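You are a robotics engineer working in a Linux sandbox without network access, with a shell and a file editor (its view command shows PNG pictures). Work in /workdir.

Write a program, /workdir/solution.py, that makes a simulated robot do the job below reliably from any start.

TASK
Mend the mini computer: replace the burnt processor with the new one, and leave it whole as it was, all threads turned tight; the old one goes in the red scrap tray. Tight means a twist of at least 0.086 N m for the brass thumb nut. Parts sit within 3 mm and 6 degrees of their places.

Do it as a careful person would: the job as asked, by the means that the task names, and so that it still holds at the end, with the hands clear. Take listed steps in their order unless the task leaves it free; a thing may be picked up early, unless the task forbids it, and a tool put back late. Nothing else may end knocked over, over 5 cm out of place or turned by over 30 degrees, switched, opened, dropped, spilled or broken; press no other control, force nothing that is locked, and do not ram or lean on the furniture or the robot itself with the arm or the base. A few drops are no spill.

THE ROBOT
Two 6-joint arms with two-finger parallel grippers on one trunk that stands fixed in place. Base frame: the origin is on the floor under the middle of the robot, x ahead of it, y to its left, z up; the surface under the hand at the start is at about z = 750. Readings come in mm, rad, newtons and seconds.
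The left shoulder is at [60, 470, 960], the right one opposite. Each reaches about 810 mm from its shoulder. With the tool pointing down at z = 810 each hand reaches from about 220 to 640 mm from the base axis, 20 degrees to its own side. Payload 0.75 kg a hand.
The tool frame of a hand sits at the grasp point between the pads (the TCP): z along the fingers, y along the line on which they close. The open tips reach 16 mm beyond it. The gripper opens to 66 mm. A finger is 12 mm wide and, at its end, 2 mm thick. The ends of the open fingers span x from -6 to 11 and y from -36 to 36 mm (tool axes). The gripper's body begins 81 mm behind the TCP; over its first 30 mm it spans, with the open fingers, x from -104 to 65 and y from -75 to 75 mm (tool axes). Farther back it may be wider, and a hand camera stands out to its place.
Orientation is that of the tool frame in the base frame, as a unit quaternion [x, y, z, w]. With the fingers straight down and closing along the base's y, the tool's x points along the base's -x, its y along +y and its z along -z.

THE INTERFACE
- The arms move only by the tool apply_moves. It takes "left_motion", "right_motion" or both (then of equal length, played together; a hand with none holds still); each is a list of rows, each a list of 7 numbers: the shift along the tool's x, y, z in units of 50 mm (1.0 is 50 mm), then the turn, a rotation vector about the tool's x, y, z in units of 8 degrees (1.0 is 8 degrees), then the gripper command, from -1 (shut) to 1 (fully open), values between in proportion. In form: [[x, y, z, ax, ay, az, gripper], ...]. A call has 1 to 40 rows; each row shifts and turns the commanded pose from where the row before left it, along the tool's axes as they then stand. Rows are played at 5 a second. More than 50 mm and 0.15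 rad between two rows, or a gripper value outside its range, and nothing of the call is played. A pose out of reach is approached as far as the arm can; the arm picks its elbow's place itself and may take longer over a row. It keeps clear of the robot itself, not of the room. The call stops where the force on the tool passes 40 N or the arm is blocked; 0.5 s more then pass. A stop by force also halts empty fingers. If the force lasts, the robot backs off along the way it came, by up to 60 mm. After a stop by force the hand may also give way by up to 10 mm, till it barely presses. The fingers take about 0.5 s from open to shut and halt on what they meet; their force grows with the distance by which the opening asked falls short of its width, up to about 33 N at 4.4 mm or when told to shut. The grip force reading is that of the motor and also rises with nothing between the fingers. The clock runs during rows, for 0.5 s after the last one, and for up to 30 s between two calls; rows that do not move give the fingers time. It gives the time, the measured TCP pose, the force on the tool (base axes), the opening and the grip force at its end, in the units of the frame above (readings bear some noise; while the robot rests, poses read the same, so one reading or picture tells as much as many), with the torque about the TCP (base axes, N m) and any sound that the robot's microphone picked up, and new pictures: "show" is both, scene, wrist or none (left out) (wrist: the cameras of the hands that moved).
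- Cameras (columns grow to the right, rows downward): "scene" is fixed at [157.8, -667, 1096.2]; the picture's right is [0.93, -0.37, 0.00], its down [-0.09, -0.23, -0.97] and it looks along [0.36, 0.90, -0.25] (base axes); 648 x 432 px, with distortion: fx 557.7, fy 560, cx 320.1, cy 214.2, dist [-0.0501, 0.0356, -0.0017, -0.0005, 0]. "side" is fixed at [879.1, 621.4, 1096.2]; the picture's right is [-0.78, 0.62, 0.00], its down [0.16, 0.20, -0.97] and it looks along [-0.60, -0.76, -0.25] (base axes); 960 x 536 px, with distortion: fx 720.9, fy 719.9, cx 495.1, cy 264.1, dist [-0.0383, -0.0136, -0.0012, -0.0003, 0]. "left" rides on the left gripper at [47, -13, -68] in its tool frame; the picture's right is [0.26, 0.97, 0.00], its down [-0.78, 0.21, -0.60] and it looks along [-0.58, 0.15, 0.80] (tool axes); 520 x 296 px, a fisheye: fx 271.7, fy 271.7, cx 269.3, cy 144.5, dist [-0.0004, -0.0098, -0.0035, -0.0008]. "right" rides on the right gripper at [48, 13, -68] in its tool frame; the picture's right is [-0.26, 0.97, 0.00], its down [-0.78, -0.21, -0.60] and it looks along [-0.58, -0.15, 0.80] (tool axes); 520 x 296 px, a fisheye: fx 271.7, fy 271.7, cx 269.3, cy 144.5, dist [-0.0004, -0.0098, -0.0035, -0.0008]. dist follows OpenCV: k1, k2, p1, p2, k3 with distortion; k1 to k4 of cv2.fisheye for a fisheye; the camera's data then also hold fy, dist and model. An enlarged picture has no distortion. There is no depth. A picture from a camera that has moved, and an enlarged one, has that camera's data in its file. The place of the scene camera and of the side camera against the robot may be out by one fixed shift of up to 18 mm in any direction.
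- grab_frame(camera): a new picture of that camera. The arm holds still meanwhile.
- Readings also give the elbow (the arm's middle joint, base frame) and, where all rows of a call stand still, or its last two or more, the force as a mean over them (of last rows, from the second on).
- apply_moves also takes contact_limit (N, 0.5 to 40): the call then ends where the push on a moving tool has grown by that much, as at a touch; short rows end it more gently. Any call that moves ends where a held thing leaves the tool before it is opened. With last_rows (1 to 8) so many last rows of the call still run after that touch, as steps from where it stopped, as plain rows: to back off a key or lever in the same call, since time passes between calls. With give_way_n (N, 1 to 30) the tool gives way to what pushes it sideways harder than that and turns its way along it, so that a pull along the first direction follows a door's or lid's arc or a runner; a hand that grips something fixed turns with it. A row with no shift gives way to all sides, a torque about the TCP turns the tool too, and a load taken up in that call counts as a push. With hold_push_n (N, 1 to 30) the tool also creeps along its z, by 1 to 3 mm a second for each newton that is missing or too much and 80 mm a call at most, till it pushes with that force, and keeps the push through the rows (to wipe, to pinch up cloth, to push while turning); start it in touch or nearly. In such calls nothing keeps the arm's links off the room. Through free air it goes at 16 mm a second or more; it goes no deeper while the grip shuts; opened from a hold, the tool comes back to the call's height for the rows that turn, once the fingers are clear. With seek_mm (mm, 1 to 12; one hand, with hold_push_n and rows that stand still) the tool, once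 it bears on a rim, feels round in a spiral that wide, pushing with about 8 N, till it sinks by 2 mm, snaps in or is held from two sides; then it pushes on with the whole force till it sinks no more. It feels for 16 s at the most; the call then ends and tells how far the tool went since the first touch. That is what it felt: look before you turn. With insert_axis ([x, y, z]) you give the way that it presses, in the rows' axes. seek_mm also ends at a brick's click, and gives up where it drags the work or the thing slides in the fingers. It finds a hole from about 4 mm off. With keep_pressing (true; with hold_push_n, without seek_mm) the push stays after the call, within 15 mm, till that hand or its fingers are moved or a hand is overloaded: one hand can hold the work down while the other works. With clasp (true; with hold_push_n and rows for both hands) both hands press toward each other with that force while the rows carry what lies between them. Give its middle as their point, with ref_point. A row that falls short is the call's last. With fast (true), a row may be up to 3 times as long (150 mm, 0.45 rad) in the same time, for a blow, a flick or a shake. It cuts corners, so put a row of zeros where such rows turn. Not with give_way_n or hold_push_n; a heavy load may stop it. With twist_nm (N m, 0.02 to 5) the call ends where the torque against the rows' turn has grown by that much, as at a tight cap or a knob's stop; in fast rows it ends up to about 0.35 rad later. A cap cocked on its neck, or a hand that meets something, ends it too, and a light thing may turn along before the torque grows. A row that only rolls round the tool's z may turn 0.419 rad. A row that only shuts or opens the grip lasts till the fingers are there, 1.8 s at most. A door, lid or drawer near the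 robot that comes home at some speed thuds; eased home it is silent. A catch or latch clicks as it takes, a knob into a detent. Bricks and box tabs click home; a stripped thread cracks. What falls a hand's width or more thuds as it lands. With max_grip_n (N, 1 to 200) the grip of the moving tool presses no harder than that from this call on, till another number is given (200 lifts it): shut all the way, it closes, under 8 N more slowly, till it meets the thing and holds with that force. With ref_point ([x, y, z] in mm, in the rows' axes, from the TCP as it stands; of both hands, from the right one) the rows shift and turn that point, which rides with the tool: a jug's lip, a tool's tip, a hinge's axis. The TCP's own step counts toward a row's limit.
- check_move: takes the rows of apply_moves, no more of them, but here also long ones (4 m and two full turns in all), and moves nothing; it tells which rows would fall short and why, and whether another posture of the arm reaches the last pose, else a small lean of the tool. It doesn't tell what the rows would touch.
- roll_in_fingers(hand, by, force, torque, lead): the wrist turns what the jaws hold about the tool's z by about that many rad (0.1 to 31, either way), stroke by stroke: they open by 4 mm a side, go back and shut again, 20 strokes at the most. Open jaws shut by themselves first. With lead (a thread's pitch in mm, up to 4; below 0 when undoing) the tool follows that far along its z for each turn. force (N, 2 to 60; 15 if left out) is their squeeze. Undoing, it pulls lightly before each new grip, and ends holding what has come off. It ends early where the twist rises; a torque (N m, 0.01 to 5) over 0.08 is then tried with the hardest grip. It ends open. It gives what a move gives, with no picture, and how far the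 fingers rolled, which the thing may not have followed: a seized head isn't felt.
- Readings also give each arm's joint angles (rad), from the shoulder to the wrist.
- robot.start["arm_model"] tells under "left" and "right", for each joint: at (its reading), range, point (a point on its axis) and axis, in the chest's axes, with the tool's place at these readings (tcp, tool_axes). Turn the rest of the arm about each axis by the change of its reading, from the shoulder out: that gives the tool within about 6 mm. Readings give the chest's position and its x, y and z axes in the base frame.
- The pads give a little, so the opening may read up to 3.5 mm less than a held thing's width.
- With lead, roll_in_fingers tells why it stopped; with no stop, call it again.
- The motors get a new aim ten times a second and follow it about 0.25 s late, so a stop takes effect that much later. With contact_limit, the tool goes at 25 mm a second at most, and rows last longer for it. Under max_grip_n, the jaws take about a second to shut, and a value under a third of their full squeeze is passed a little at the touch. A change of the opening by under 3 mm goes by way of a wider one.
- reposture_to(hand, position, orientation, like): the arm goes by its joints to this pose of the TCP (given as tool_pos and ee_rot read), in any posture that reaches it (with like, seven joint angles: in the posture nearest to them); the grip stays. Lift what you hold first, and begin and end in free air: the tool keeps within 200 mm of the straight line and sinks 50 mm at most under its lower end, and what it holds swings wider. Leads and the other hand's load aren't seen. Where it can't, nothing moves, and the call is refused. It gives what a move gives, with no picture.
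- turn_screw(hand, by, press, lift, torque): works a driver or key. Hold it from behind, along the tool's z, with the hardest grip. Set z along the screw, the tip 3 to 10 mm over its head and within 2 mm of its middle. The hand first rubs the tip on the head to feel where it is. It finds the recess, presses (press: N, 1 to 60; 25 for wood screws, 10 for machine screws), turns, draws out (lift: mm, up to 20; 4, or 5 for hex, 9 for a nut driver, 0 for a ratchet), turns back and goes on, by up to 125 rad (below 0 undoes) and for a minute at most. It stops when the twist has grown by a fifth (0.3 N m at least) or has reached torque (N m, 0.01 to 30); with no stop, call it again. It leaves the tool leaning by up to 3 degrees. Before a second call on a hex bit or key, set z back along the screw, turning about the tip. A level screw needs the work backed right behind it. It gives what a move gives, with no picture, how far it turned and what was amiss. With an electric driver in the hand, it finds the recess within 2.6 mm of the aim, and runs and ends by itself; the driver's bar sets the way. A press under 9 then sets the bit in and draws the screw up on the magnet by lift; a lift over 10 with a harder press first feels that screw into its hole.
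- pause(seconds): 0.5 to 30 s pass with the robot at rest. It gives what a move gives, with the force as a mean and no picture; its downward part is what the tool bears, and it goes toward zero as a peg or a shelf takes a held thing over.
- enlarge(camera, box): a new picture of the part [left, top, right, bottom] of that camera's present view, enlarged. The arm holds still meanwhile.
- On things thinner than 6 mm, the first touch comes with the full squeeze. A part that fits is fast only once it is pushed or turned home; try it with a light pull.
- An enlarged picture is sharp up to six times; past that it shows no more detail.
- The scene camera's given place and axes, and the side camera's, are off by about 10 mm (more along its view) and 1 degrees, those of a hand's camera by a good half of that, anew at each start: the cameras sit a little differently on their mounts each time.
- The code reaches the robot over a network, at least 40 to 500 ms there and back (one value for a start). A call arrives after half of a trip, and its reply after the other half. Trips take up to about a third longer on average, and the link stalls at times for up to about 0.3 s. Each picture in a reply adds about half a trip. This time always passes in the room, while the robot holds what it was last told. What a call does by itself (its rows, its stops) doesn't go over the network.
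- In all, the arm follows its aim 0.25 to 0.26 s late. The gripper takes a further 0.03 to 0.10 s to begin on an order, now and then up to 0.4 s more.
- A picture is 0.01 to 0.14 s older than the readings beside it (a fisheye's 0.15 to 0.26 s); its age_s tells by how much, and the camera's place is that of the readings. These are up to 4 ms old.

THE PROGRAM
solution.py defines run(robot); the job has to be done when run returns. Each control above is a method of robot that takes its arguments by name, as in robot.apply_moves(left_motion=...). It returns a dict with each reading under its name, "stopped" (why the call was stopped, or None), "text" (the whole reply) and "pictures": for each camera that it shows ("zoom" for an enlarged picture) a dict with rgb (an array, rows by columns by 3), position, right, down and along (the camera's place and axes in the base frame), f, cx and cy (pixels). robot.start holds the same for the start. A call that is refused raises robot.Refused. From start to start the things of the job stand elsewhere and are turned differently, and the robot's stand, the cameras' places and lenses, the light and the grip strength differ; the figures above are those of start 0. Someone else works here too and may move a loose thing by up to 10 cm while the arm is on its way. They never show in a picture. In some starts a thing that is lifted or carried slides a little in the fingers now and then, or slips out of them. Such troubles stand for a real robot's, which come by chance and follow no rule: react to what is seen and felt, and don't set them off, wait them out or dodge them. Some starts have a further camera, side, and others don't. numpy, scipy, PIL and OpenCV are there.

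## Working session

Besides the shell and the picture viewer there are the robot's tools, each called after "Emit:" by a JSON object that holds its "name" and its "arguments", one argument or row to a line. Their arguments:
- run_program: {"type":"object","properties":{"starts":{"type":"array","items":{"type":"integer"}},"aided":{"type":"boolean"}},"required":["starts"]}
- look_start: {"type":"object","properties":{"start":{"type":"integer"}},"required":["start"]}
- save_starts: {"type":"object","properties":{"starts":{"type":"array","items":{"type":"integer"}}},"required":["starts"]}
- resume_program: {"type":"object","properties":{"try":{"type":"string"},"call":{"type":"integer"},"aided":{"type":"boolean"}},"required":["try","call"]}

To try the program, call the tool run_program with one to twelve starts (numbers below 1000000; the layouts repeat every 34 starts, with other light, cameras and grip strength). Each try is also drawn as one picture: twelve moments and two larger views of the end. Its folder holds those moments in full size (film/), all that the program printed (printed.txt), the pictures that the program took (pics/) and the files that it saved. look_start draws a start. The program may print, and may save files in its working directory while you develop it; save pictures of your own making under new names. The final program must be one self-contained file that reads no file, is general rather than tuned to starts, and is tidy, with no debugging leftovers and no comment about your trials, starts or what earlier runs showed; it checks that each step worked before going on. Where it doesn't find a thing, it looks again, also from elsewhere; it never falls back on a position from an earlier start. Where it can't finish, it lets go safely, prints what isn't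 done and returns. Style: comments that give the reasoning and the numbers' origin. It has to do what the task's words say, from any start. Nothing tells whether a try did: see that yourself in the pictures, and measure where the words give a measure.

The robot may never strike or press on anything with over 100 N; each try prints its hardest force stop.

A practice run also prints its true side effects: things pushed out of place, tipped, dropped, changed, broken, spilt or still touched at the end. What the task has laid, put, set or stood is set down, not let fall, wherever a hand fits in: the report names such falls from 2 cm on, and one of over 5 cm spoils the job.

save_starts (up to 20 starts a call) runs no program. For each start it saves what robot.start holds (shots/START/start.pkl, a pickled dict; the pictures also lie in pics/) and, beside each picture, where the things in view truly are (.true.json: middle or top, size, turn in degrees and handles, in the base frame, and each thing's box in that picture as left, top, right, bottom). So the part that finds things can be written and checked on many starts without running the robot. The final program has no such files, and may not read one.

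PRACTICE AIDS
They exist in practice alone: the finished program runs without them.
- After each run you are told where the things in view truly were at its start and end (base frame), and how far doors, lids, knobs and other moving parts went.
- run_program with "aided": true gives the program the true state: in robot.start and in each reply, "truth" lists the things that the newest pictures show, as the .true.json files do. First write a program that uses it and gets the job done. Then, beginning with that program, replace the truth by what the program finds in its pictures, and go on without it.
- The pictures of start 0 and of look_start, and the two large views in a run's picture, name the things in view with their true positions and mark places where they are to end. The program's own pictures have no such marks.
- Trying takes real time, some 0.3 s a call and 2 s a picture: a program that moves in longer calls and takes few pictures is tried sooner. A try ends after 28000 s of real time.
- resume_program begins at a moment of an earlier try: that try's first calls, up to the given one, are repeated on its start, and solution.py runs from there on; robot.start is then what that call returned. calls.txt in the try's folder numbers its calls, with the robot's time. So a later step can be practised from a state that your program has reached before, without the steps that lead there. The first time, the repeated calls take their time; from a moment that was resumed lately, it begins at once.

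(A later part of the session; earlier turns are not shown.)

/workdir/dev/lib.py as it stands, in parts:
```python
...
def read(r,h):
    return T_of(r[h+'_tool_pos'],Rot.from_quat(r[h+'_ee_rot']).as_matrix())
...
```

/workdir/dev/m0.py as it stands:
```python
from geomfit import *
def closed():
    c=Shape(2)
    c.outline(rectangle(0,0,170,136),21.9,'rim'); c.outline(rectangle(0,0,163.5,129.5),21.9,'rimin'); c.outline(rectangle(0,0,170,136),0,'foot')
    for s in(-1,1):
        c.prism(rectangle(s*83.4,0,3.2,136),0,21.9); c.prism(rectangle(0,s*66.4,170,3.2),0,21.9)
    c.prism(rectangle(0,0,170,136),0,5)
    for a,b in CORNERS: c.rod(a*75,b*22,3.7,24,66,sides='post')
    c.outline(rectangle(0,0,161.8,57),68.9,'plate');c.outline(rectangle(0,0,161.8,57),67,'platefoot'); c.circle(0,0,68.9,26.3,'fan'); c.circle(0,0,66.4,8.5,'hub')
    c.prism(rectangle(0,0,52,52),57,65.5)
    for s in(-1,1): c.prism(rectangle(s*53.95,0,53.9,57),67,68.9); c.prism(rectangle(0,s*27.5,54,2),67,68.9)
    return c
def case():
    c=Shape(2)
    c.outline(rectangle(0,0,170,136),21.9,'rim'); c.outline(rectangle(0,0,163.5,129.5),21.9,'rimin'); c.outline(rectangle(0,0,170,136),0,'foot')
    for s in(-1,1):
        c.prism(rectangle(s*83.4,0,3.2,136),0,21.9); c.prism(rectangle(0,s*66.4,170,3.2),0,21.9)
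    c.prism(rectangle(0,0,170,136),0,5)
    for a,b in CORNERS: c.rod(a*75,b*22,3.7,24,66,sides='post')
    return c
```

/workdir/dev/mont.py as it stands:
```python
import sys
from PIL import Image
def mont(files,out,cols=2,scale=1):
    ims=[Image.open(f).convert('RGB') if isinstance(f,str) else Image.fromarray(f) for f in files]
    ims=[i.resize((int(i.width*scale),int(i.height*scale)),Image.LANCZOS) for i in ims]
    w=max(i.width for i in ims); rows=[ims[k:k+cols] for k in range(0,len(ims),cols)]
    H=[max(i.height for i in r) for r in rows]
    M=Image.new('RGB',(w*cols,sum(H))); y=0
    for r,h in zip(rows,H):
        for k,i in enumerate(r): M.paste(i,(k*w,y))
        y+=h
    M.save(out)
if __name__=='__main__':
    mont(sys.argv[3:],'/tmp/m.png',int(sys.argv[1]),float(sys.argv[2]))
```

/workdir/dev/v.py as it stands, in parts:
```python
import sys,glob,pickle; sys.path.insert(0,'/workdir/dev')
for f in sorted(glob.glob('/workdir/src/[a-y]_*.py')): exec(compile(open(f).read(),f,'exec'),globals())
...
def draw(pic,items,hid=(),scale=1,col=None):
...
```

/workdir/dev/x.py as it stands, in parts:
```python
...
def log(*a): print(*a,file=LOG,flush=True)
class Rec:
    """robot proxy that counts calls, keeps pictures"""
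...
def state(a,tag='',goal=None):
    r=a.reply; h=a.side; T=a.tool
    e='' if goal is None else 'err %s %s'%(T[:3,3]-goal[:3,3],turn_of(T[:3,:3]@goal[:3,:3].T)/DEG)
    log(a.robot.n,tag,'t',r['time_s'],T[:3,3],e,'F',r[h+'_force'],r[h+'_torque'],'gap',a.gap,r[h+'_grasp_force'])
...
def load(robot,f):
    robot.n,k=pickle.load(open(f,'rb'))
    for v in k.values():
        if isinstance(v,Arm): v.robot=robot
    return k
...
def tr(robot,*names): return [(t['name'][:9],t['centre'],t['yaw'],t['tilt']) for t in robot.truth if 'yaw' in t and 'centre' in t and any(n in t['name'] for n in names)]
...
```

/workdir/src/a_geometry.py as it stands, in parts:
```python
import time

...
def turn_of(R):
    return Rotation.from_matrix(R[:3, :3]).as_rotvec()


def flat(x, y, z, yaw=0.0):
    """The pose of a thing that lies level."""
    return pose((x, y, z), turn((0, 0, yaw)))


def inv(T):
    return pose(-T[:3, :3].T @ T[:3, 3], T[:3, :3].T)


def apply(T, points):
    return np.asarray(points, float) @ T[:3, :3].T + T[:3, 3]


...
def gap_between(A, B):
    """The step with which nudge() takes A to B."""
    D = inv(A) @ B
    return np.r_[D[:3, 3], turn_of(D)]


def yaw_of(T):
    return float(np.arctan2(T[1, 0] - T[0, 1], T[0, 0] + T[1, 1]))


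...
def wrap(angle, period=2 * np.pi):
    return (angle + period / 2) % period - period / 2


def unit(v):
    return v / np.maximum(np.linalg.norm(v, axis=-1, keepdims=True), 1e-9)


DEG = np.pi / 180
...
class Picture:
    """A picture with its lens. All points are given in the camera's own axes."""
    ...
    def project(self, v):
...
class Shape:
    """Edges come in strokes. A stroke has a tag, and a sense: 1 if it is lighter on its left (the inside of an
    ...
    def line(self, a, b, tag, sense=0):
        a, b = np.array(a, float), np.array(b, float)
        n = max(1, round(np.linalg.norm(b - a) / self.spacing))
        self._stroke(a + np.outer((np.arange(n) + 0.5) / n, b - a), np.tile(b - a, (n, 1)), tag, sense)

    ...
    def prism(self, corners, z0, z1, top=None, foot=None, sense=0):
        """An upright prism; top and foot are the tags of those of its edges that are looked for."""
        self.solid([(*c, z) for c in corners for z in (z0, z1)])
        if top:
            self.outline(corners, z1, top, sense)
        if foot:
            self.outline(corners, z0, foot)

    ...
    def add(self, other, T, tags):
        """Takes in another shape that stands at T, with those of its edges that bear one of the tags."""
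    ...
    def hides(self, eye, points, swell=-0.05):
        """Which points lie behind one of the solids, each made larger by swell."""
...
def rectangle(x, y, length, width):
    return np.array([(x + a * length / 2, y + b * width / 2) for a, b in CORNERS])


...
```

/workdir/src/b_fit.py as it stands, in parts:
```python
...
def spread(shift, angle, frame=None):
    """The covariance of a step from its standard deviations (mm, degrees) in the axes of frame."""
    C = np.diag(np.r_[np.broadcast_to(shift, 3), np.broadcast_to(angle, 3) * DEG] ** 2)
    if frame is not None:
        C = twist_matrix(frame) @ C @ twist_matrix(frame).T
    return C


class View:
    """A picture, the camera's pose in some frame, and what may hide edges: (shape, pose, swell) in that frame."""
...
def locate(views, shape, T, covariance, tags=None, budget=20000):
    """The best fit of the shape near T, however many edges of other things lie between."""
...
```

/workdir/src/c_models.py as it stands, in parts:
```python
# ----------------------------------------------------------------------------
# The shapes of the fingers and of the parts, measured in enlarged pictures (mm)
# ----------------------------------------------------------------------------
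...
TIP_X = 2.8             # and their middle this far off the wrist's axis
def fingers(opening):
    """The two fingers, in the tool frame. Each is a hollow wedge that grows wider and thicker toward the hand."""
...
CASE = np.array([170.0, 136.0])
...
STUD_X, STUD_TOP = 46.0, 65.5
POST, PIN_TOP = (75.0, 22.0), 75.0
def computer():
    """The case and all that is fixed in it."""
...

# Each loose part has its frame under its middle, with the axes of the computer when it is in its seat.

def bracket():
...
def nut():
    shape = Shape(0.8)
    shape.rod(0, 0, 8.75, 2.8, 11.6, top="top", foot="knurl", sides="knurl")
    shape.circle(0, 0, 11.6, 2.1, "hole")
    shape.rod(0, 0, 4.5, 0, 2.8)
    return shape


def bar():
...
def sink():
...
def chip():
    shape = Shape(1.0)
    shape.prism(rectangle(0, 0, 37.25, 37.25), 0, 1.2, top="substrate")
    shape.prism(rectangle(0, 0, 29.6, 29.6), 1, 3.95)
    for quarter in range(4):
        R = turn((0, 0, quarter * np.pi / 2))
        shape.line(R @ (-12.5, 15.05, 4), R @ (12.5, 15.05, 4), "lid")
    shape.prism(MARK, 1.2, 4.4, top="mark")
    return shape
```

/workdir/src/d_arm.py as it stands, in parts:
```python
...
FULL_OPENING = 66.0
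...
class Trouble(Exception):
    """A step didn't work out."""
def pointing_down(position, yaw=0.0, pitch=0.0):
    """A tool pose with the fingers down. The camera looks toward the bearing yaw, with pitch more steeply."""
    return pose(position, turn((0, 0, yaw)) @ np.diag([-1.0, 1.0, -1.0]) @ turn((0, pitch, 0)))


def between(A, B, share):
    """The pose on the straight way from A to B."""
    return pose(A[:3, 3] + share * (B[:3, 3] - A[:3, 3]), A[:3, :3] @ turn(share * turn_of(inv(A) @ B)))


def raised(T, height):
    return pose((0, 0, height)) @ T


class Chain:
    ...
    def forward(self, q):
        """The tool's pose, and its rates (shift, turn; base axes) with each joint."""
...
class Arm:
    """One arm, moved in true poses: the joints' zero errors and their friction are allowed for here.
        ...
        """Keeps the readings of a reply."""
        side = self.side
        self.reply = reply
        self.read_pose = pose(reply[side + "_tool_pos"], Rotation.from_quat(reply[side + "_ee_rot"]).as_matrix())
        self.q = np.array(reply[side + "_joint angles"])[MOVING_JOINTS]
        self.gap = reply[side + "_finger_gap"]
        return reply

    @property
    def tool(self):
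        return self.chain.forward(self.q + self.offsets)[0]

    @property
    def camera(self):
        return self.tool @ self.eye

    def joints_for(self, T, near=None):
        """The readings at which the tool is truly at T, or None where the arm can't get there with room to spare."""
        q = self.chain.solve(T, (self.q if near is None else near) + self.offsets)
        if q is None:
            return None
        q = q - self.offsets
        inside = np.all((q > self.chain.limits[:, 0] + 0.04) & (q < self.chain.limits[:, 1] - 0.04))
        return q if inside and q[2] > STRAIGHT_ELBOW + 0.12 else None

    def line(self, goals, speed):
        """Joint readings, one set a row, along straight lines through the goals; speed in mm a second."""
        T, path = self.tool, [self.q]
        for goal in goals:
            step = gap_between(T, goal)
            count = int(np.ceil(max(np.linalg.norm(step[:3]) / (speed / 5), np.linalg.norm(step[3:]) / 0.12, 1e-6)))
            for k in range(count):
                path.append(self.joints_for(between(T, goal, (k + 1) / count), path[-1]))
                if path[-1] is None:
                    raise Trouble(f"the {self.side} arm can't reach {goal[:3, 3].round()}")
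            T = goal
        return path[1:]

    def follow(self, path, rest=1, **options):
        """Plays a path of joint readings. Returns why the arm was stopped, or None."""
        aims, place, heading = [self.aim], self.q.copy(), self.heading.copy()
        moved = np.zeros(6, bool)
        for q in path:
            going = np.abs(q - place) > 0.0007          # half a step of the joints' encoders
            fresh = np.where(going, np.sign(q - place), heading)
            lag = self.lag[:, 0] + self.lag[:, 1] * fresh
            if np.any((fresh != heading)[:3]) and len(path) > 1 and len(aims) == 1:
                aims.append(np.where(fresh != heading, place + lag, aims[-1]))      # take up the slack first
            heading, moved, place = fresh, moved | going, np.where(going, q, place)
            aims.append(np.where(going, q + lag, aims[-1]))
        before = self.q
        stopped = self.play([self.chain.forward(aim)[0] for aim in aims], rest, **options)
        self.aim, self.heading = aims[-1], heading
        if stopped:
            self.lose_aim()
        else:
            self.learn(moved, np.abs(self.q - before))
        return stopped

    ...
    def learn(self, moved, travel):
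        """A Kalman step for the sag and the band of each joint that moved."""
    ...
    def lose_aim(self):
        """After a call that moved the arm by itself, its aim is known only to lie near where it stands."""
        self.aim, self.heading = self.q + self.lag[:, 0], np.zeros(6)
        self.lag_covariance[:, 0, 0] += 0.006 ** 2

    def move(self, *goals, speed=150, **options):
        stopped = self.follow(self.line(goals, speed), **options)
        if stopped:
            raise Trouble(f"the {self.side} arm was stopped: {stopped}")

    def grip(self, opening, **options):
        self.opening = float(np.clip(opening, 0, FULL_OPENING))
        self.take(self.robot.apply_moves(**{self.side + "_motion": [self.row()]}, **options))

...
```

View /tmp/m.png

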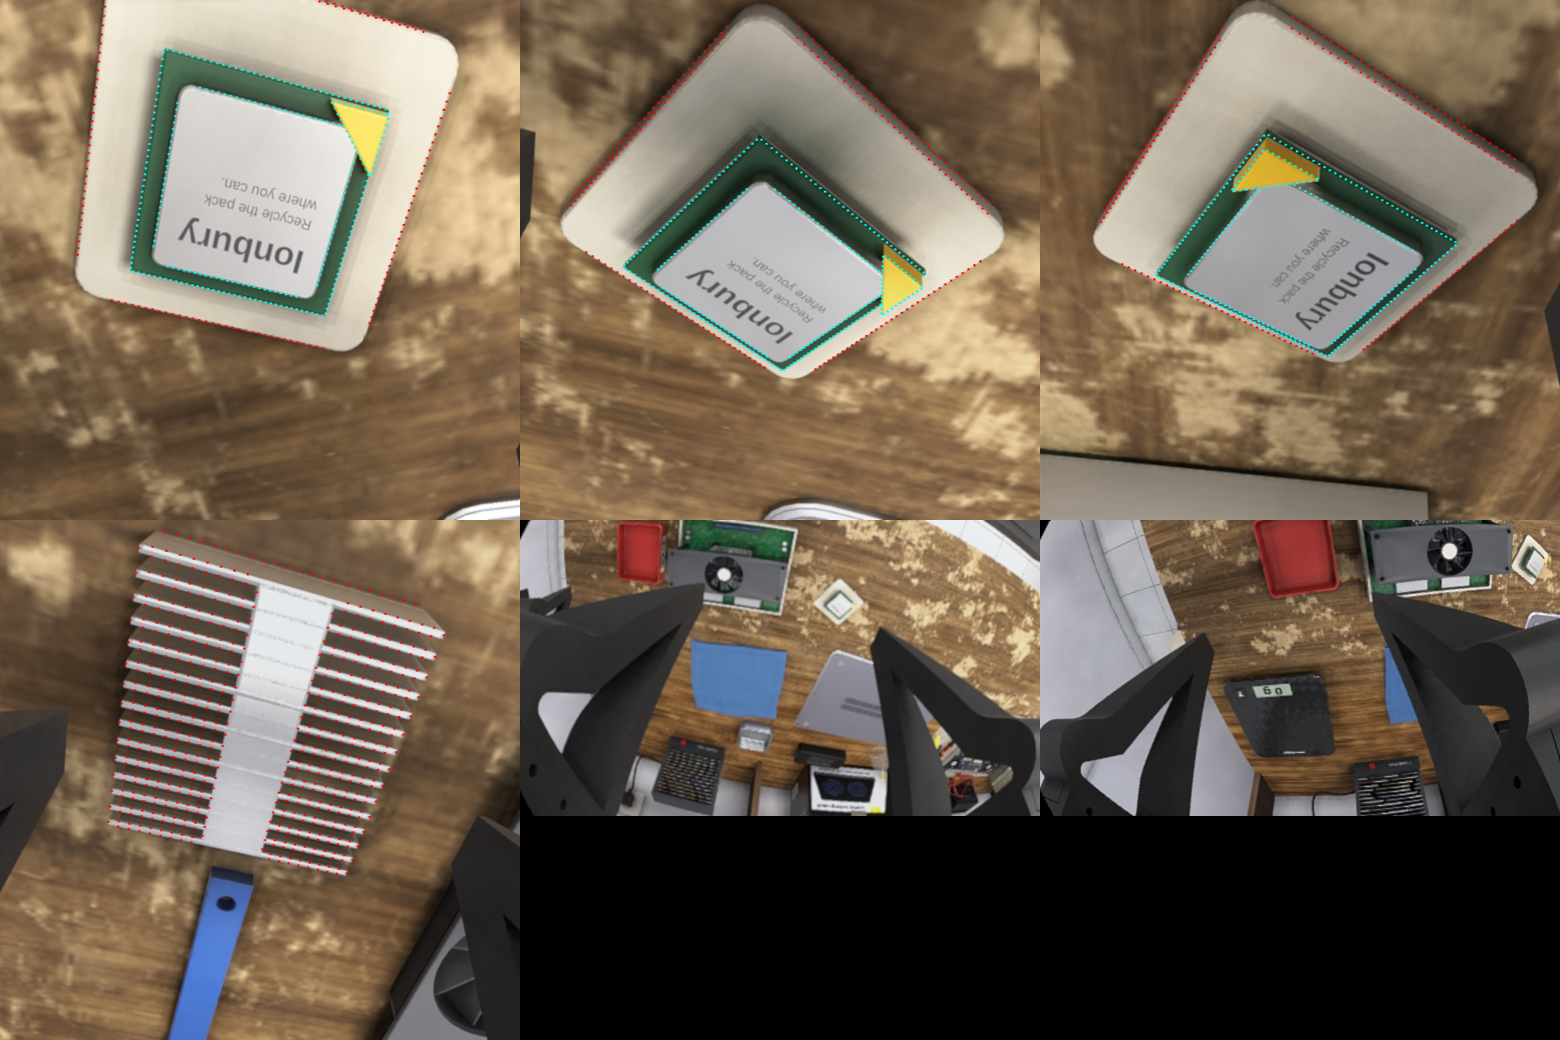

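```bash
cd /workdir; cat >> src/c_models.py <<'E'


def rounded(shape, length, width, z, radius, tag, sense=0):
    """The straight parts of a rectangle with round corners."""
    corners = rectangle(0, 0, length, width)
    for a, b in zip(corners, np.roll(corners, -1, 0)):
        inset = radius * unit(b - a)
        shape.line((*(a + inset), z), (*(b - inset), z), tag, sense)


REST_HEIGHT = 12.0


def rest():
    """The plate that the new processor waits on, raised on a block that it hides."""
    shape = Shape(1.5)
    shape.prism(rectangle(0, 0, 58, 58), 0, 3.4)
    rounded(shape, 59.5, 59.5, 3.5, 7, "rest")
    return shape
E
cat > src/e_things.py <<'E'


# ----------------------------------------------------------------------------
# Things, and looking at them with a hand's camera
# ----------------------------------------------------------------------------

class Thing:
    """A thing and where it is believed to be: on its own, or riding on a carrier (the computer or a hand)."""

    def __init__(self, name, shape, size, period=np.pi, width=None, tips=None, opening=FULL_OPENING):
        self.name, self.shape, self.size = name, shape, np.array(size, float)
        self.period = period            # it looks the same when turned by this
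        self.width, self.tips, self.opening = width, tips, opening      # how it is gripped: across y, tips this high
        self.carrier = self.local = self.seat = None

    @property
    def T(self):
        return self.local if self.carrier is None else self.carrier.T @ self.local

    def put(self, T, carrier=None):
        self.carrier, self.local = carrier, T if carrier is None else inv(carrier.T) @ T

    @property
    def top(self):
        return apply(self.T, (0, 0, self.size[2]))


class Looking:
    """The things of the job, and the means to tell where they are."""

    def __init__(self, robot):
        self.robot = robot
        self.left, self.right = Arm(robot, "left"), Arm(robot, "right")
        self.computer = Thing("the computer", computer(), (*CASE, PIN_TOP), 2 * np.pi)
        self.bracket = Thing("the fan bracket", bracket(), (162, 57, 14), width=57, tips=6)
        self.nuts = [Thing("a thumb nut", nut(), (17.5, 17.5, 11.6), 0, width=17.5, tips=4.5, opening=28) for _ in range(2)]
        self.bar = Thing("the clamp bar", bar(), (108, 12, 6), width=11.9, tips=2, opening=26)
        self.sink = Thing("the heat sink", sink(), (56, 56, 22), width=56.1, tips=9)
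        self.old, self.new = (Thing(f"the {which} processor", chip(), (37.3, 37.3, 4.4), 2 * np.pi, width=30.1, tips=1.2, opening=36)
                              for which in ("burnt", "new"))
        self.rest = Thing("the chip rest", rest(), (60, 60, REST_HEIGHT), np.pi / 2)
        self.bracket.seat, self.bar.seat, self.sink.seat, self.old.seat = (flat(0, 0, z) for z in (57, 47, 25, 21))
        for part, x in zip(self.nuts, (-STUD_X, STUD_X)):
            part.seat = flat(x, 0, 53)
        self.parts = [self.bracket, *self.nuts, self.bar, self.sink, self.old]
        for part in self.parts:
            part.carrier, part.local = self.computer, part.seat
        self.things = [self.computer, *self.parts, self.new, self.rest]
        self.bench = 750.0

    def view(self, arm, point=None, half=148):
        """An enlarged picture round a point, or of all that shows between the fingers."""
        middle = np.array([arm.lens.width, arm.lens.height]) / 2
        pixel = middle if point is None else arm.lens.project(apply(inv(arm.camera), point))
        pixel = np.clip(pixel, half, 2 * middle - half)
        box = [int(x) for x in (*(pixel - half), *(pixel + half))]
        picture = Picture(self.robot.enlarge(camera=arm.side, box=box)["pictures"]["zoom"])
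        return View(picture, arm.camera, [(fingers(arm.gap), arm.T, 1.0)])

    def known(self):
        return [thing for thing in self.things if (thing.carrier or thing).local is not None]

    def whole(self, thing):
        """A thing's shape together with what rides on it."""
        riders = [part for part in self.things if part.carrier is thing]
        if not riders:
            return thing.shape
        shape = copy.deepcopy(thing.shape)
        for part in riders:
            shape.add(part.shape, part.local, ("plate", "fan", "block", "substrate", "lid"))
        return shape

    def fit(self, view, thing, shift, angle, T=None, wide=True):
        """Fits a thing to a view, near T or its last pose; shift (mm) and angle (degrees) tell how near."""
        T = thing.T if T is None else T
        hiders = [(other.shape, other.T, 0.3 if other is thing.carrier else 0.8) for other in self.known()
                  if other is not thing and other.carrier is not thing and np.linalg.norm(other.T[:3, 3] - T[:3, 3]) < 200]
        views = [View(view.picture, view.camera, view.hiders + hiders)]
        return locate(views, self.whole(thing), T, spread(shift, angle))
E
sed -i 's/^import time/import copy\nimport time/' src/a_geometry.py
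python - <<'E'
s=open('/workdir/src/d_arm.py').read()
s=s.replace('''    @property
    def tool(self):
        return self.chain.forward(self.q + self.offsets)[0]
''','''    @property
    def T(self):
        return self.chain.forward(self.q + self.offsets)[0]

    tool = T
    local = True
''')
s=s.replace('''    def follow(self, path, rest=1, **options):''','''    def follow(self, path, rest=1, touching=False, **options):''')
s=s.replace('''        else:
            self.learn(moved''','''        elif not touching:
            self.learn(moved''')
open('/workdir/src/d_arm.py','w').write(s)
E
cat >> dev/x.py <<'E'
class X(Looking):
    def view(s,arm,point=None,half=148):
        v=Looking.view(s,arm,point,half); s.last=v; return v
    def see(s,arm,*things,point=None,half=148,tag='v'):
        v=s.view(arm,point,half); items=[]
        for t in things:
            held=t.carrier is arm
            f=s.fit(v,t,*(([1.5,1,1.5],2) if held else ([2.5,2.5,1.5],[.6,.6,1.5]) if t.carrier is None else ([1,1,1],[1,1,2])))
            g=gap_between(t.T,f.T); t.put(f.T,t.carrier)
            log(s.robot.n,'see',t.name,'%.2f'%f.score,f.count,g[:3],g[3:]/DEG,'sd',np.sqrt(np.diag(f.covariance))[:3], *( ['in tool',gap_between(inv(pointing_down([0,0,0])),t.local)*np.r_[1,1,1,57.3,57.3,57.3]] if held else []))
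            items.append((s.whole(t),inv(v.camera)@t.T))
        cv2.imwrite('%03d_%s.png'%(s.robot.n,tag),draw(v.picture,items,[(a,inv(v.camera)@b) for a,b,_ in v.hiders])[...,::-1])
        return v
    def rel(s,t,seat=None):
        g=gap_between(s.computer.T@(t.seat if seat is None else seat),t.T); g[3:]/=DEG; return g
    def keep(s):
        r=s.robot; s.robot=s.left.robot=s.right.robot=None; s.last=None
        pickle.dump((r.n,s),open('job_%03d.pkl'%r.n,'wb')); s.robot=s.left.robot=s.right.robot=r; log('saved at',r.n)
def job(robot,f):
    robot.n,s=pickle.load(open(f,'rb')); s.robot=s.left.robot=s.right.robot=robot; return s
E
cat > solution.py <<'E'
import sys; sys.path.insert(0,'/workdir/dev')
from x import *
def run(robot):
    robot=Rec(robot); k=load(robot,'/workdir/runs/015_start13/state_260.pkl')
    J=X.__new__(X); st=robot.start
    import pickle
    robot.start=pickle.load(open('/workdir/shots/13/start.pkl','rb')); X.__init__(J,robot); robot.start=st
    L=J.left=k['L']; J.right=k['R']; J.computer.put(raised(k['C'],-2.1)); J.bench=748
    J.bracket.put(flat(403,528.5,749)); J.sink.put(flat(349.7,434.4,748.7)); J.bar.put(flat(450,440,749)); J.nuts[0].put(flat(290,330,749)); J.nuts[1].put(flat(290,380,749))
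    J.new.put(flat(407,271,761,-118*DEG)); J.rest.put(raised(J.new.T,-12))
    C=J.computer; old=J.old
    G=lambda T,h: T@pointing_down([TIP_X,0,h])
    L.move(raised(L.T,40),G(C.T,125)); L.grip(36); J.see(L,C,old)
    L.move(G(old.T,45),speed=80); J.see(L,C,old)
    g=G(old.T,23); L.move(g,speed=40); state(L,'near',g); J.see(L,C,old); J.keep()
    for h in (18,16,14):
        g=G(old.T,h); L.move(g,speed=20,touching=True); state(L,'down',g)
    J.see(L,C,old); log(gap_between(G(old.T,17.2),L.T))
    L.grip(0); state(L,'shut'); old.put(old.T,L); J.see(L,C,old); log(J.rel(old))
    for h in (5,15):
        g=raised(L.T,h); L.move(g,speed=20); state(L,'up',g); J.see(L,C,old); log(J.rel(old),tr(robot,'proc','mini'))
    J.keep()
E
```

```text
(no output)
```

```bash
cd /workdir; tail -3 runs/015_start13/calls.txt; head -3 runs/015_start13/calls.txt
```

```text
258 385.8 s enlarge
259 390.0 s apply_moves
260 390.1 s enlarge
1 3.0 s apply_moves
2 4.0 s apply_moves
3 4.1 s enlarge
```

Emit:
{"name": "resume_program", "arguments": {
  "try": "015_start13",
  "call": 260,
  "aided": true
}}

```text
start 13: the program crashed; ended at 401 s after 8 calls; force stops 1, the hardest at 40 N; side effects: mc sink is still touched; picture: runs/016_start13/film.png
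truly, at the start (base frame, mm): opened mini computer middle [374.0, 102.0, 787.0], turned -87.0 degrees; new processor middle [400.0, 277.0, 764.0], turned -118.0 degrees; finned heat sink middle [374.0, 102.0, 786.0], turned -87.0 degrees; blue clamp bar middle [374.0, 102.0, 800.0], turned -87.0 degrees; fan bracket middle [374.0, 102.0, 814.0], turned -87.0 degrees; red scrap tray top [378.0, -58.0, 754.0], turned -179.0 degrees; red scrap tray middle [378.0, -58.0, 761.0], turned -179.0 degrees; chip rest middle [400.0, 277.0, 756.0], turned -118.0 degrees; kitchen scale tare button middle [584.0, -190.0, 769.0], slid to -0.0 (shut 0.0, open 2.0); microfibre cloth middle [613.0, 138.0, 753.0]; kitchen scale middle [670.0, -135.0, 759.0], turned -90.0 degrees
truly, at the end (base frame, mm): opened mini computer middle [375.0, 100.0, 787.0], turned -89.0 degrees; new processor middle [400.0, 277.0, 764.0], turned -118.0 degrees; finned heat sink middle [375.0, 100.0, 786.0], turned -89.0 degrees; blue clamp bar middle [441.0, 443.0, 753.0], turned 1.0 degrees; brass thumb nut middle [283.0, 333.0, 756.0], turned 147.0 degrees; brass thumb nut middle [280.0, 382.0, 756.0], turned -119.0 degrees; red scrap tray top [378.0, -58.0, 754.0], turned -179.0 degrees; red scrap tray middle [378.0, -58.0, 761.0], turned -179.0 degrees; chip rest middle [400.0, 277.0, 756.0], turned -118.0 degrees; microfibre cloth middle [613.0, 138.0, 753.0]; kitchen scale tare button middle [584.0, -190.0, 769.0], slid to -0.0 (shut 0.0, open 2.0); kitchen scale middle [670.0, -135.0, 759.0], turned -90.0 degrees; steel screw dish middle [750.0, 200.0, 765.0], turned -90.0 degrees; laptop bottom cover middle [610.0, 443.0, 752.0], turned -95.0 degrees
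truly, parts that move: kitchen scale tare button slides from 0 (shut) to 2 (open) mm: -0 at the start, -0 to -0 on the way, -0 at the end
Traceback (most recent call last):
  File "solution.py", line 17, in run
    g=G(old.T,h); L.move(g,speed=20,touching=True); state(L,'down',g)
                  ~~~~~~^^^^^^^^^^^^^^^^^^^^^^^^^^
  File "/workdir/src/d_arm.py", line 188, in move
    raise Trouble(f"the {self.side} arm was stopped: {stopped}")
v.Trouble: the left arm was stopped: stopped in row 7 (left hand): the force on the tool passed its limit at 40 N (the readings are from after the stop); the commanded pose is now the measured one
```

```bash
cd /workdir; cat runs/016_start13/log.txt | cut -c1-400; cat runs/016_start13/calls.txt | tail -30; wc -l runs/016_start13/calls.txt runs/015_start13/calls.txt; cat runs/015_start13/calls.txt | awk '{print $1,$2,$4}' | tail -75 | tr '\n' ';'; ls runs/016_start13
```

```text
263 see the computer 0.61 946 [ 0.01 -0.72  0.  ] [-0.14  0.09 -0.19] sd [0.05 0.03 0.08]
263 see the burnt processor 0.25 280 [ 3.54 -0.02  1.47] [-0.9  -0.21 -0.82] sd [0.17 0.12 0.56]
265 see the computer 0.59 753 [ 0.85 -0.21 -0.03] [ 0.03 -0.01  0.09] sd [0.05 0.03 0.06]
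265 see the burnt processor 0.27 266 [-0.12  0.15  0.58] [-0.1   0.31  1.03] sd [0.16 0.08 0.41]
266 near t 398.8 [382.34  87.14 810.85] err [ 2.63 -0.69 17.34] [-0.62 -0.72  0.23] F [-7.2, 9.0, 28.7] [0.44, 0.38, 0.0] gap 35.5 0.0
267 see the computer 0.61 715 [0.14 0.41 0.5 ] [-0.02 -0.05 -0.13] sd [0.05 0.03 0.06]
267 see the burnt processor 0.34 251 [ 0.95  0.8  -1.73] [ 0.29  1.64 -0.28] sd [0.16 0.09 0.36]
saved at 267
  # 268 apply_moves {} ['stops so far: 1, the hardest at 40 N', 'stopped in row 7 (left hand): the force on the tool passed its limit at 40 N (the readings are from after the stop); the commanded pose is now the measured one']
239 360.4 s apply_moves
240 362.2 s apply_moves
241 362.3 s enlarge
242 363.7 s apply_moves
243 367.1 s apply_moves
244 367.2 s enlarge
245 367.6 s enlarge
246 371.3 s apply_moves
247 371.4 s enlarge
248 371.8 s enlarge
249 375.5 s apply_moves
250 375.6 s enlarge
251 376.1 s enlarge
252 379.2 s apply_moves
253 379.2 s enlarge
254 379.7 s enlarge
255 383.7 s apply_moves
256 383.8 s enlarge
257 386.1 s apply_moves
258 386.2 s enlarge
259 390.4 s apply_moves
260 390.5 s enlarge
261 393.6 s apply_moves
262 394.6 s apply_moves
263 394.7 s enlarge
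264 396.7 s apply_moves
265 396.7 s enlarge
266 398.8 s apply_moves
267 398.9 s enlarge
268 401.2 s apply_moves
  268 runs/016_start13/calls.txt
  260 runs/015_start13/calls.txt
  528 total
186 296.6 apply_moves;187 296.7 enlarge;188 298.1 apply_moves;189 299.5 apply_moves;190 300.9 apply_moves;191 302.8 apply_moves;192 304.6 apply_moves;193 304.7 enlarge;194 308.2 apply_moves;195 308.3 enlarge;196 309.9 apply_moves;197 310.0 enlarge;198 310.3 enlarge;199 311.8 apply_moves;200 312.8 apply_moves;201 312.8 enlarge;202 314.3 apply_moves;203 314.4 enlarge;204 316.0 apply_moves;205 316.1 enlarge;206 317.8 apply_moves;207 317.9 enlarge;208 319.7 apply_moves;209 319.8 enlarge;210 320.9 apply_moves;211 324.9 apply_moves;212 325.0 enlarge;213 326.2 apply_moves;214 327.4 apply_moves;215 328.4 apply_moves;216 330.2 apply_moves;217 332.1 apply_moves;218 332.1 enlarge;219 336.2 apply_moves;220 337.6 apply_moves;221 337.7 enlarge;222 338.1 enlarge;223 339.6 apply_moves;224 339.7 enlarge;225 341.9 apply_moves;226 343.4 apply_moves;227 343.5 enlarge;228 344.9 apply_moves;229 345.0 enlarge;230 346.6 apply_moves;231 346.7 enlarge;232 350.2 apply_moves;233 350.3 enlarge;234 354.6 apply_moves;235 354.7 enlarge;236 355.9 apply_moves;237 357.1 apply_moves;238 358.1 apply_moves;239 359.9 apply_moves;240 361.7 apply_moves;241 361.8 enlarge;242 363.3 apply_moves;243 366.7 apply_moves;244 366.8 enlarge;245 367.1 enlarge;246 370.8 apply_moves;247 370.9 enlarge;248 371.4 enlarge;249 375.1 apply_moves;250 375.2 enlarge;251 375.7 enlarge;252 378.8 apply_moves;253 378.9 enlarge;254 379.3 enlarge;255 383.4 apply_moves;256 383.4 enlarge;257 385.7 apply_moves;258 385.8 enlarge;259 390.0 apply_moves;260 390.1 enlarge;263_v.png
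265_v.png
267_v.png
calls.txt
film
film.png
job_267.pkl
log.txt
pics
printed.txt
solution.py
```

```bash
cd /workdir; python dev/mont.py 3 1 runs/016_start13/26*_v.png; ls runs/016_start13/film
```

```text
00_320s.png
01_320s.png
02_338s.png
03_338s.png
04_355s.png
05_355s.png
06_376s.png
07_376s.png
08_397s.png
09_397s.png
10_401s.png
11_401s.png
```

View /tmp/m.png

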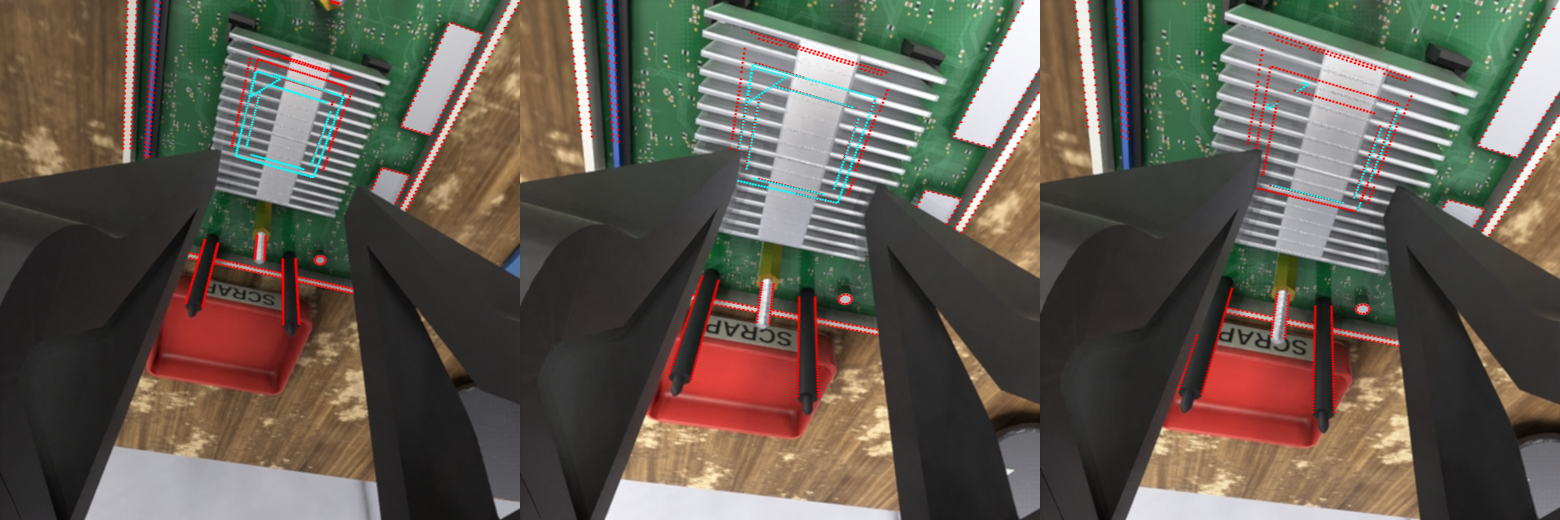

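```bash
cd /workdir; paste runs/015_start13/calls.txt runs/016_start13/calls.txt | awk '{d=$6-$2; if (d-p>0.12 || p-d>0.12) print; p=d}'; cat runs/016_start13/printed.txt | head; ls runs/016_start13/pics; grep -a -n "" runs/015_start13/log.txt | cut -c1-250 | head -30
```

```text
223 339.6 s apply_moves	223 339.4 s apply_moves
232 350.2 s apply_moves	232 350.9 s apply_moves
239 359.9 s apply_moves	239 360.4 s apply_moves
	261 393.6 s apply_moves
	262 394.6 s apply_moves
	264 396.7 s apply_moves
	266 398.8 s apply_moves
	268 401.2 s apply_moves
Traceback (most recent call last):
  File "solution.py", line 17, in run
    g=G(old.T,h); L.move(g,speed=20,touching=True); state(L,'down',g)
                  ~~~~~~^^^^^^^^^^^^^^^^^^^^^^^^^^
  File "/workdir/src/d_arm.py", line 188, in move
    raise Trouble(f"the {self.side} arm was stopped: {stopped}")
310_zoom.json
310_zoom.png
313_zoom.json
313_zoom.png
316_zoom.json
316_zoom.png
318_zoom.json
318_zoom.png
1:213 lower t 326.2 [449.46 439.43 770.48] err [-0.54 -0.57  0.48] [ 0.06  0.19 -0.13] F [2.3, 0.9, 3.5] [0.03, 0.31, 0.04] gap 10.8 33.2
2:214 lower t 327.4 [449.08 438.41 765.79] err [-0.92 -1.59 -0.21] [-0.12  0.32  0.03] F [1.3, 0.1, 3.8] [0.09, 0.37, -0.03] gap 10.8 32.7
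3:215 lower t 328.4 [449.26 438.79 764.61] err [-0.74 -1.21  1.61] [-0.13  0.15  0.09] F [0.7, -0.7, 13.2] [-0.01, 0.46, 0.11] gap 10.8 33.2
4:221 look z 0.94 385 [-0.86 -1.13 -0.81] [ 0.02  0.45 -1.08] tilt 0.45
5:224 look z 0.94 307 [ 0.5  -0.27  0.25] [-0.    0.28 -0.13] tilt 0.28
6:225 sink t 341.9 [380.77  95.05 797.59] err [ 2.17  0.48 -1.86] [-0.11 -0.25 -0.16] F [2.7, -3.2, 3.0] [0.32, 0.13, 0.02] gap 65.6 0.0
7:saved at call 225
8:226 shut t 343.4 [379.07  95.   796.82]  F [4.6, -5.7, 6.5] [0.2, 0.31, 0.08] gap 55.2 33.0
9:228 up t 344.9 [380.52  93.83 804.7 ] err [ 1.92 -0.73  0.25] [0.28 0.08 0.59] F [1.2, -0.4, -9.3] [-0.31, -0.14, -0.01] gap 55.2 32.7
10:[('opened mi', [375.0, 100.0, 787.0], -89.0, 0), ('new proce', [400.0, 277.0, 764.0], -118.0, 0), ('finned he', [377.0, 99.0, 794.0], -88.0, 0)]
11:230 up t 346.6 [379.02  93.85 815.4 ] err [ 0.43 -0.72  0.95] [-0.13 -0.4  -0.1 ] F [9.4, -11.1, -7.6] [-0.35, -0.16, 0.03] gap 55.2 32.8
12:[('opened mi', [375.0, 100.0, 787.0], -89.0, 0), ('new proce', [400.0, 277.0, 764.0], -118.0, 0), ('finned he', [374.0, 98.0, 805.0], -89.0, 0)]
13:232 up t 350.2 [379.48  95.78 858.28] err [ 0.88  1.21 -1.17] [-0.16 -0.1  -0.3 ] F [0.0, -1.1, -8.3] [-0.2, -0.29, -0.05] gap 55.2 33.0
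14:[('opened mi', [375.0, 100.0, 787.0], -89.0, 0), ('new proce', [400.0, 277.0, 764.0], -118.0, 0), ('finned he', [374.0, 101.0, 847.0], -89.0, 0), ('burnt pro', [375.0, 100.0, 773.0], -89.0, 0)]
15:saved at call 233
16:236 lower t 355.9 [349.79 432.89 780.21] err [-0.21 -2.11  1.21] [-0.47  0.08 -0.05] F [2.6, -0.8, 4.2] [0.01, 0.37, 0.06] gap 55.2 33.1
17:237 lower t 357.1 [348.06 434.39 773.87] err [-1.94 -0.61 -1.13] [-0.09  0.15 -0.18] F [2.4, -0.5, 3.7] [0.0, 0.36, 0.01] gap 55.2 33.3
18:238 lower t 358.1 [348.52 434.54 772.87] err [-1.48 -0.46  0.87] [-0.02  0.26  0.12] F [-8.8, 0.8, 10.2] [0.19, -0.07, 0.18] gap 55.2 33.4
19:244 look z 0.90 485 [0.48 1.15 0.18] [-0.15 -0.17  0.1 ] tilt 0.23
20:247 look z 0.94 470 [-0.1   0.47  0.6 ] [ 0.11  0.1  -0.01] tilt 0.15
21:250 look z 0.93 449 [-0.19 -0.49 -0.2 ] [-0.15 -0.18 -0.1 ] tilt 0.23
22:253 look z 0.94 424 [-0.63  0.26 -0.41] [ 0.03 -0.31  0.19] tilt 0.32
23:[{'name': 'new processor', 'centre': [400.0, 277.0, 764.0], 'size': [38.0, 38.0, 4.0], 'yaw': -118.0, 'tilt': 0, 'foot_top_z': [762.0, 766.0]}, {'name': 'burnt processor', 'centre': [375.0, 100.0, 773.0], 'size': [38.0, 38.0, 4.0], 'yaw': -89.0, '
24:saved at call 260
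```

View /workdir/runs/016_start13/film.png

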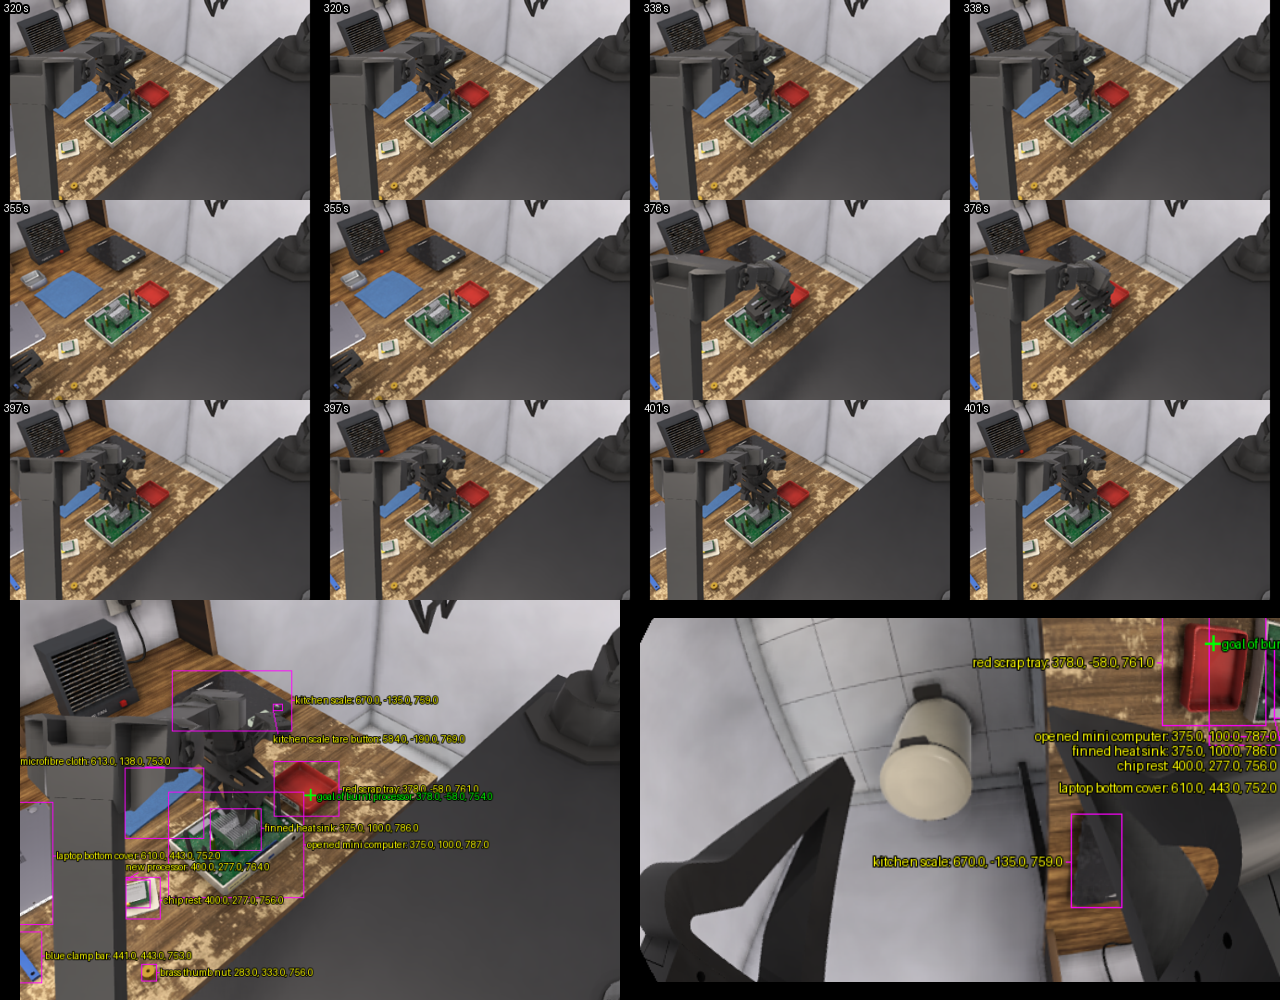

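```bash
cd /workdir
cat > src/g_handling.py <<'E'


# ----------------------------------------------------------------------------
# Taking, carrying and putting
# ----------------------------------------------------------------------------

def grid(xs, ys, z):
    return [(x, y, z) for x in xs for y in ys]


def hand_points(opening):
    """Points on the outside of the hand, in the tool frame: the fingers, the camera and the body."""
    points = grid(np.linspace(25, 75, 3), np.linspace(-40, 40, 5), -55) + grid(np.linspace(-104, 65, 9), np.linspace(-75, 75, 7), -81)
    for back in (0, 25, 50, 75):
        y = opening / 2 + 2 + 0.45 * back
        points += grid((TIP_X - 5 - 0.37 * back, TIP_X + 5 + 0.2 * back), (-y, 0, y), TIP - back)
    return np.array(points)


def underside(thing):
    half = thing.size / 2
    return np.array(grid(*[np.linspace(-h, h, 2 + int(h / 10)) for h in half[:2]], 0))


def misfit(A, B, thing):
    """How far a corner of the thing at A lies beside its place at B, at the most."""
    corners = underside(thing) if thing.period else np.zeros((1, 3))
    return float(np.linalg.norm(apply(inv(B) @ A, corners)[:, :2] - corners[:, :2], axis=1).max())


class Handling(Looking):
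    def load(self, arm):
        return next((thing for thing in self.things if thing.carrier is arm), None)

    def blocks(self):
        """Boxes (pose, size) round all that stands on the bench. The computer is high only along its middle."""
        blocks = [(self.computer.T, (*CASE, 32)), (self.computer.T, (162, 57, PIN_TOP))]
        return blocks + [(thing.T, thing.size) for thing in self.known() if thing.carrier is None and thing is not self.computer]

    def headroom(self, arm, T, floor, margin=15):
        """How far the tool must rise from T for the hand and its load to pass over everything."""
        points = hand_points(arm.opening)
        load = self.load(arm)
        if load:
            points = np.vstack([points, apply(load.local, underside(load))])
        points = apply(T, points)
        rise = self.bench + floor - points[:, 2].min()
        for where, size in self.blocks():
            local = apply(inv(where), points)
            over = np.all(np.abs(local[:, :2]) < np.array(size[:2]) / 2 + margin, 1)
            if over.any():
                rise = max(rise, size[2] + 12 - local[over, 2].min())
        return rise

    def travel(self, arm, goal, speed=170):
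        """Up, over and down to the goal. A load is carried low, so that it wouldn't fall far."""
        start = arm.T
        distance = np.linalg.norm(goal[:2, 3] - start[:2, 3])
        count = int(max(distance / 15, np.linalg.norm(turn_of(inv(start) @ goal)) / 0.1)) + 2
        poses = [between(start, goal, share) for share in np.linspace(0, 1, count)]
        floor = 25 if self.load(arm) else 50
        heights = np.array([T[2, 3] + max(0, self.headroom(arm, T, floor)) for T in poses])
        apart = np.abs(np.arange(count) - np.arange(count)[:, None]) * distance / count
        heights = (heights - 0.7 * apart).max(1)
        arm.move(*[raised(T, height - T[2, 3]) for T, height in zip(poses, heights)], goal, speed=speed)

    def turned_for(self, arm, T, period, grip):
        """The tool pose for a thing at T that is held with grip (tool in thing), with the wrist as little turned as can be."""
        off = wrap(arm.bearing(T[:3, 3]) - heading(T @ grip))
        return T @ flat(0, 0, 0, period * round(off / period) if period else off) @ grip

    def grasp(self, arm, part, height=0.0):
        """The tool pose that grips a part where it lies, or stands so much higher."""
        grip = pointing_down((TIP_X if part.period else 0, 0, part.tips + TIP + height))
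        return self.turned_for(arm, part.T, min(part.period, np.pi), grip)

    def carrying(self, arm, part, T):
        """The tool pose at which the held part is at T."""
        return self.turned_for(arm, T, part.period, inv(part.local))

    def take(self, arm, part):
        above = part.size[2] - part.tips            # from here up the fingertips are clear of the part
        arm.opening = part.opening
        self.travel(arm, self.grasp(arm, part, above + 25))
        self.see(arm, part)
        play = (part.opening - part.width) / 2
        for _ in range(5):
            arm.move(self.grasp(arm, part, above + 5), speed=60)
            self.see(arm, part)
            off = gap_between(self.grasp(arm, part), arm.T)
            if np.hypot(*off[:2]) < min(1.5, play - 1.5):
                break
        goal = self.grasp(arm, part)
        arm.move(raised(goal, -1), speed=25, touching=True)
        log('down', gap_between(goal, arm.T))
        arm.grip(0)
        log('gap', arm.gap)
        if not part.width - 3.5 < arm.gap < part.width + 1:
            raise Trouble(f"the fingers didn't close on {part.name}")
        part.put(part.T, arm)
        self.see(arm, part)

    def set_down(self, arm, part, place):
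        self.travel(arm, self.carrying(arm, part, raised(place, 25)))
        self.see(arm, part)
        for height in (5, -3):
            arm.move(self.carrying(arm, part, raised(place, height)), speed=40, touching=height < 0)
        self.let_go(arm, part, None)

    def let_go(self, arm, part, carrier):
        part.put(part.T, carrier)
        arm.grip(part.opening)
        arm.move(raised(arm.T, part.size[2] - part.tips + 15), speed=50)
        self.see(arm, part)

    def line_up(self, arm, part, height, within):
        for _ in range(6):
            arm.move(self.carrying(arm, part, raised(self.computer.T @ part.seat, height)), speed=40)
            self.see(arm, self.computer, part)
            off = misfit(arm.T @ inv(self.carrying(arm, part, self.computer.T @ part.seat)) @ self.computer.T @ part.seat,
                         self.computer.T @ part.seat, part)
            log('  line up', '%.2f' % off, self.rel(part))
            if off < within:
                break
E
python - <<'E'
s=open('/workdir/src/d_arm.py').read()
s=s.replace('''def between(A, B, share):''','''def heading(T):
    """The bearing that the camera of a tool at T looks toward."""
    return float(np.arctan2(-T[0, 1], T[1, 1]))


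def between(A, B, share):''')
s=s.replace('''    def joints_for(self''','''    def bearing(self, point):
        return float(np.arctan2(*(point[:2] - self.chain.shoulder[:2])[::-1]))

    def joints_for(self''')
old=s[s.index('    def line(self, goals'):s.index('    def follow(self')]
new='''    def line(self, goals, speed):
        """Joint readings, one set a row, along straight lines through the goals; speed in mm a second."""
        poses = [self.T, *goals]
        steps = np.array([gap_between(A, B) for A, B in zip(poses, poses[1:])])
        rows = np.maximum(np.linalg.norm(steps[:, :3], axis=1) / (speed / 5), np.linalg.norm(steps[:, 3:], axis=1) / 0.12)
        ends = np.r_[0, np.cumsum(rows + 1e-6)]
        path = [self.q]
        for place in np.interp(np.linspace(0, ends[-1], int(ends[-1]) + 2)[1:], ends, np.arange(len(poses))):
            k = min(int(place), len(goals) - 1)
            T = between(poses[k], poses[k + 1], place - k)
            path.append(self.joints_for(T, path[-1]))
            if path[-1] is None:
                raise Trouble(f"the {self.side} arm can't reach {T[:3, 3].round()}")
        return path[1:]

'''
s=s.replace(old,new)
open('/workdir/src/d_arm.py','w').write(s)
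s=open('/workdir/dev/x.py').read()
s=s.replace('class X(Looking):','import v as _v; _v.log=log\nclass X(Handling):')
s=s.replace('''        v=s.view(arm,point,half); items=[]
''','''        v=s.view(arm,point,half); items=[]
        if things[0].carrier is s.computer: things=(s.computer,)+things
''')
s=s.replace('''        g=gap_between(s.computer.T@(t.seat if seat is None else seat),t.T); g[3:]/=DEG; return g''','''        D=inv(s.computer.T@t.seat)@t.T; return np.r_[D[:3,3],D[:2,2]/DEG,wrap(yaw_of(D),t.period or 1e-9)/DEG]''')
open('/workdir/dev/x.py','w').write(s)
E
cat > solution.py <<'E'
import sys; sys.path.insert(0,'/workdir/dev')
from x import *
def run(robot):
    robot=Rec(robot); J=job(robot,'/workdir/runs/016_start13/job_267.pkl'); robot.n=268; L=J.left; C=J.computer; old=J.old
    L.take(robot.start); L.lose_aim(); old.local=old.seat; J.sink.carrier=C; J.sink.local=J.sink.seat
    L.move(raised(L.T,40))
    J.take(L,J.sink); L.move(raised(L.T,12),speed=20); state(L,'up'); J.see(L,C,J.sink); log(J.rel(J.sink))
    J.set_down(L,J.sink,flat(350,435,748.5))
    J.take(L,old); log(J.rel(old))
    for h in (5,15):
        g=raised(L.T,h); L.move(g,speed=20); state(L,'up',g); J.see(L,C,old); log(J.rel(old),tr(robot,'proc','mini'))
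    J.keep()
    J.set_down(L,old,flat(330,215,748.5,-45*DEG))
    old.seat,J.new.seat=None,old.seat
    J.take(L,J.new); J.keep()
    J.travel(L,J.carrying(L,J.new,raised(C.T@J.new.seat,20))); J.see(L,C,J.new)
    J.line_up(L,J.new,6,.7); J.keep()
    for h in (2,-3):
        g=J.carrying(L,J.new,raised(C.T@J.new.seat,h)); L.move(g,speed=15,touching=True); state(L,'down',g); J.see(L,C,J.new); log(J.rel(J.new))
    J.let_go(L,J.new,C); log(J.rel(J.new),tr(robot,'proc','mini')); J.keep()
E
```

```text
(no output)
```

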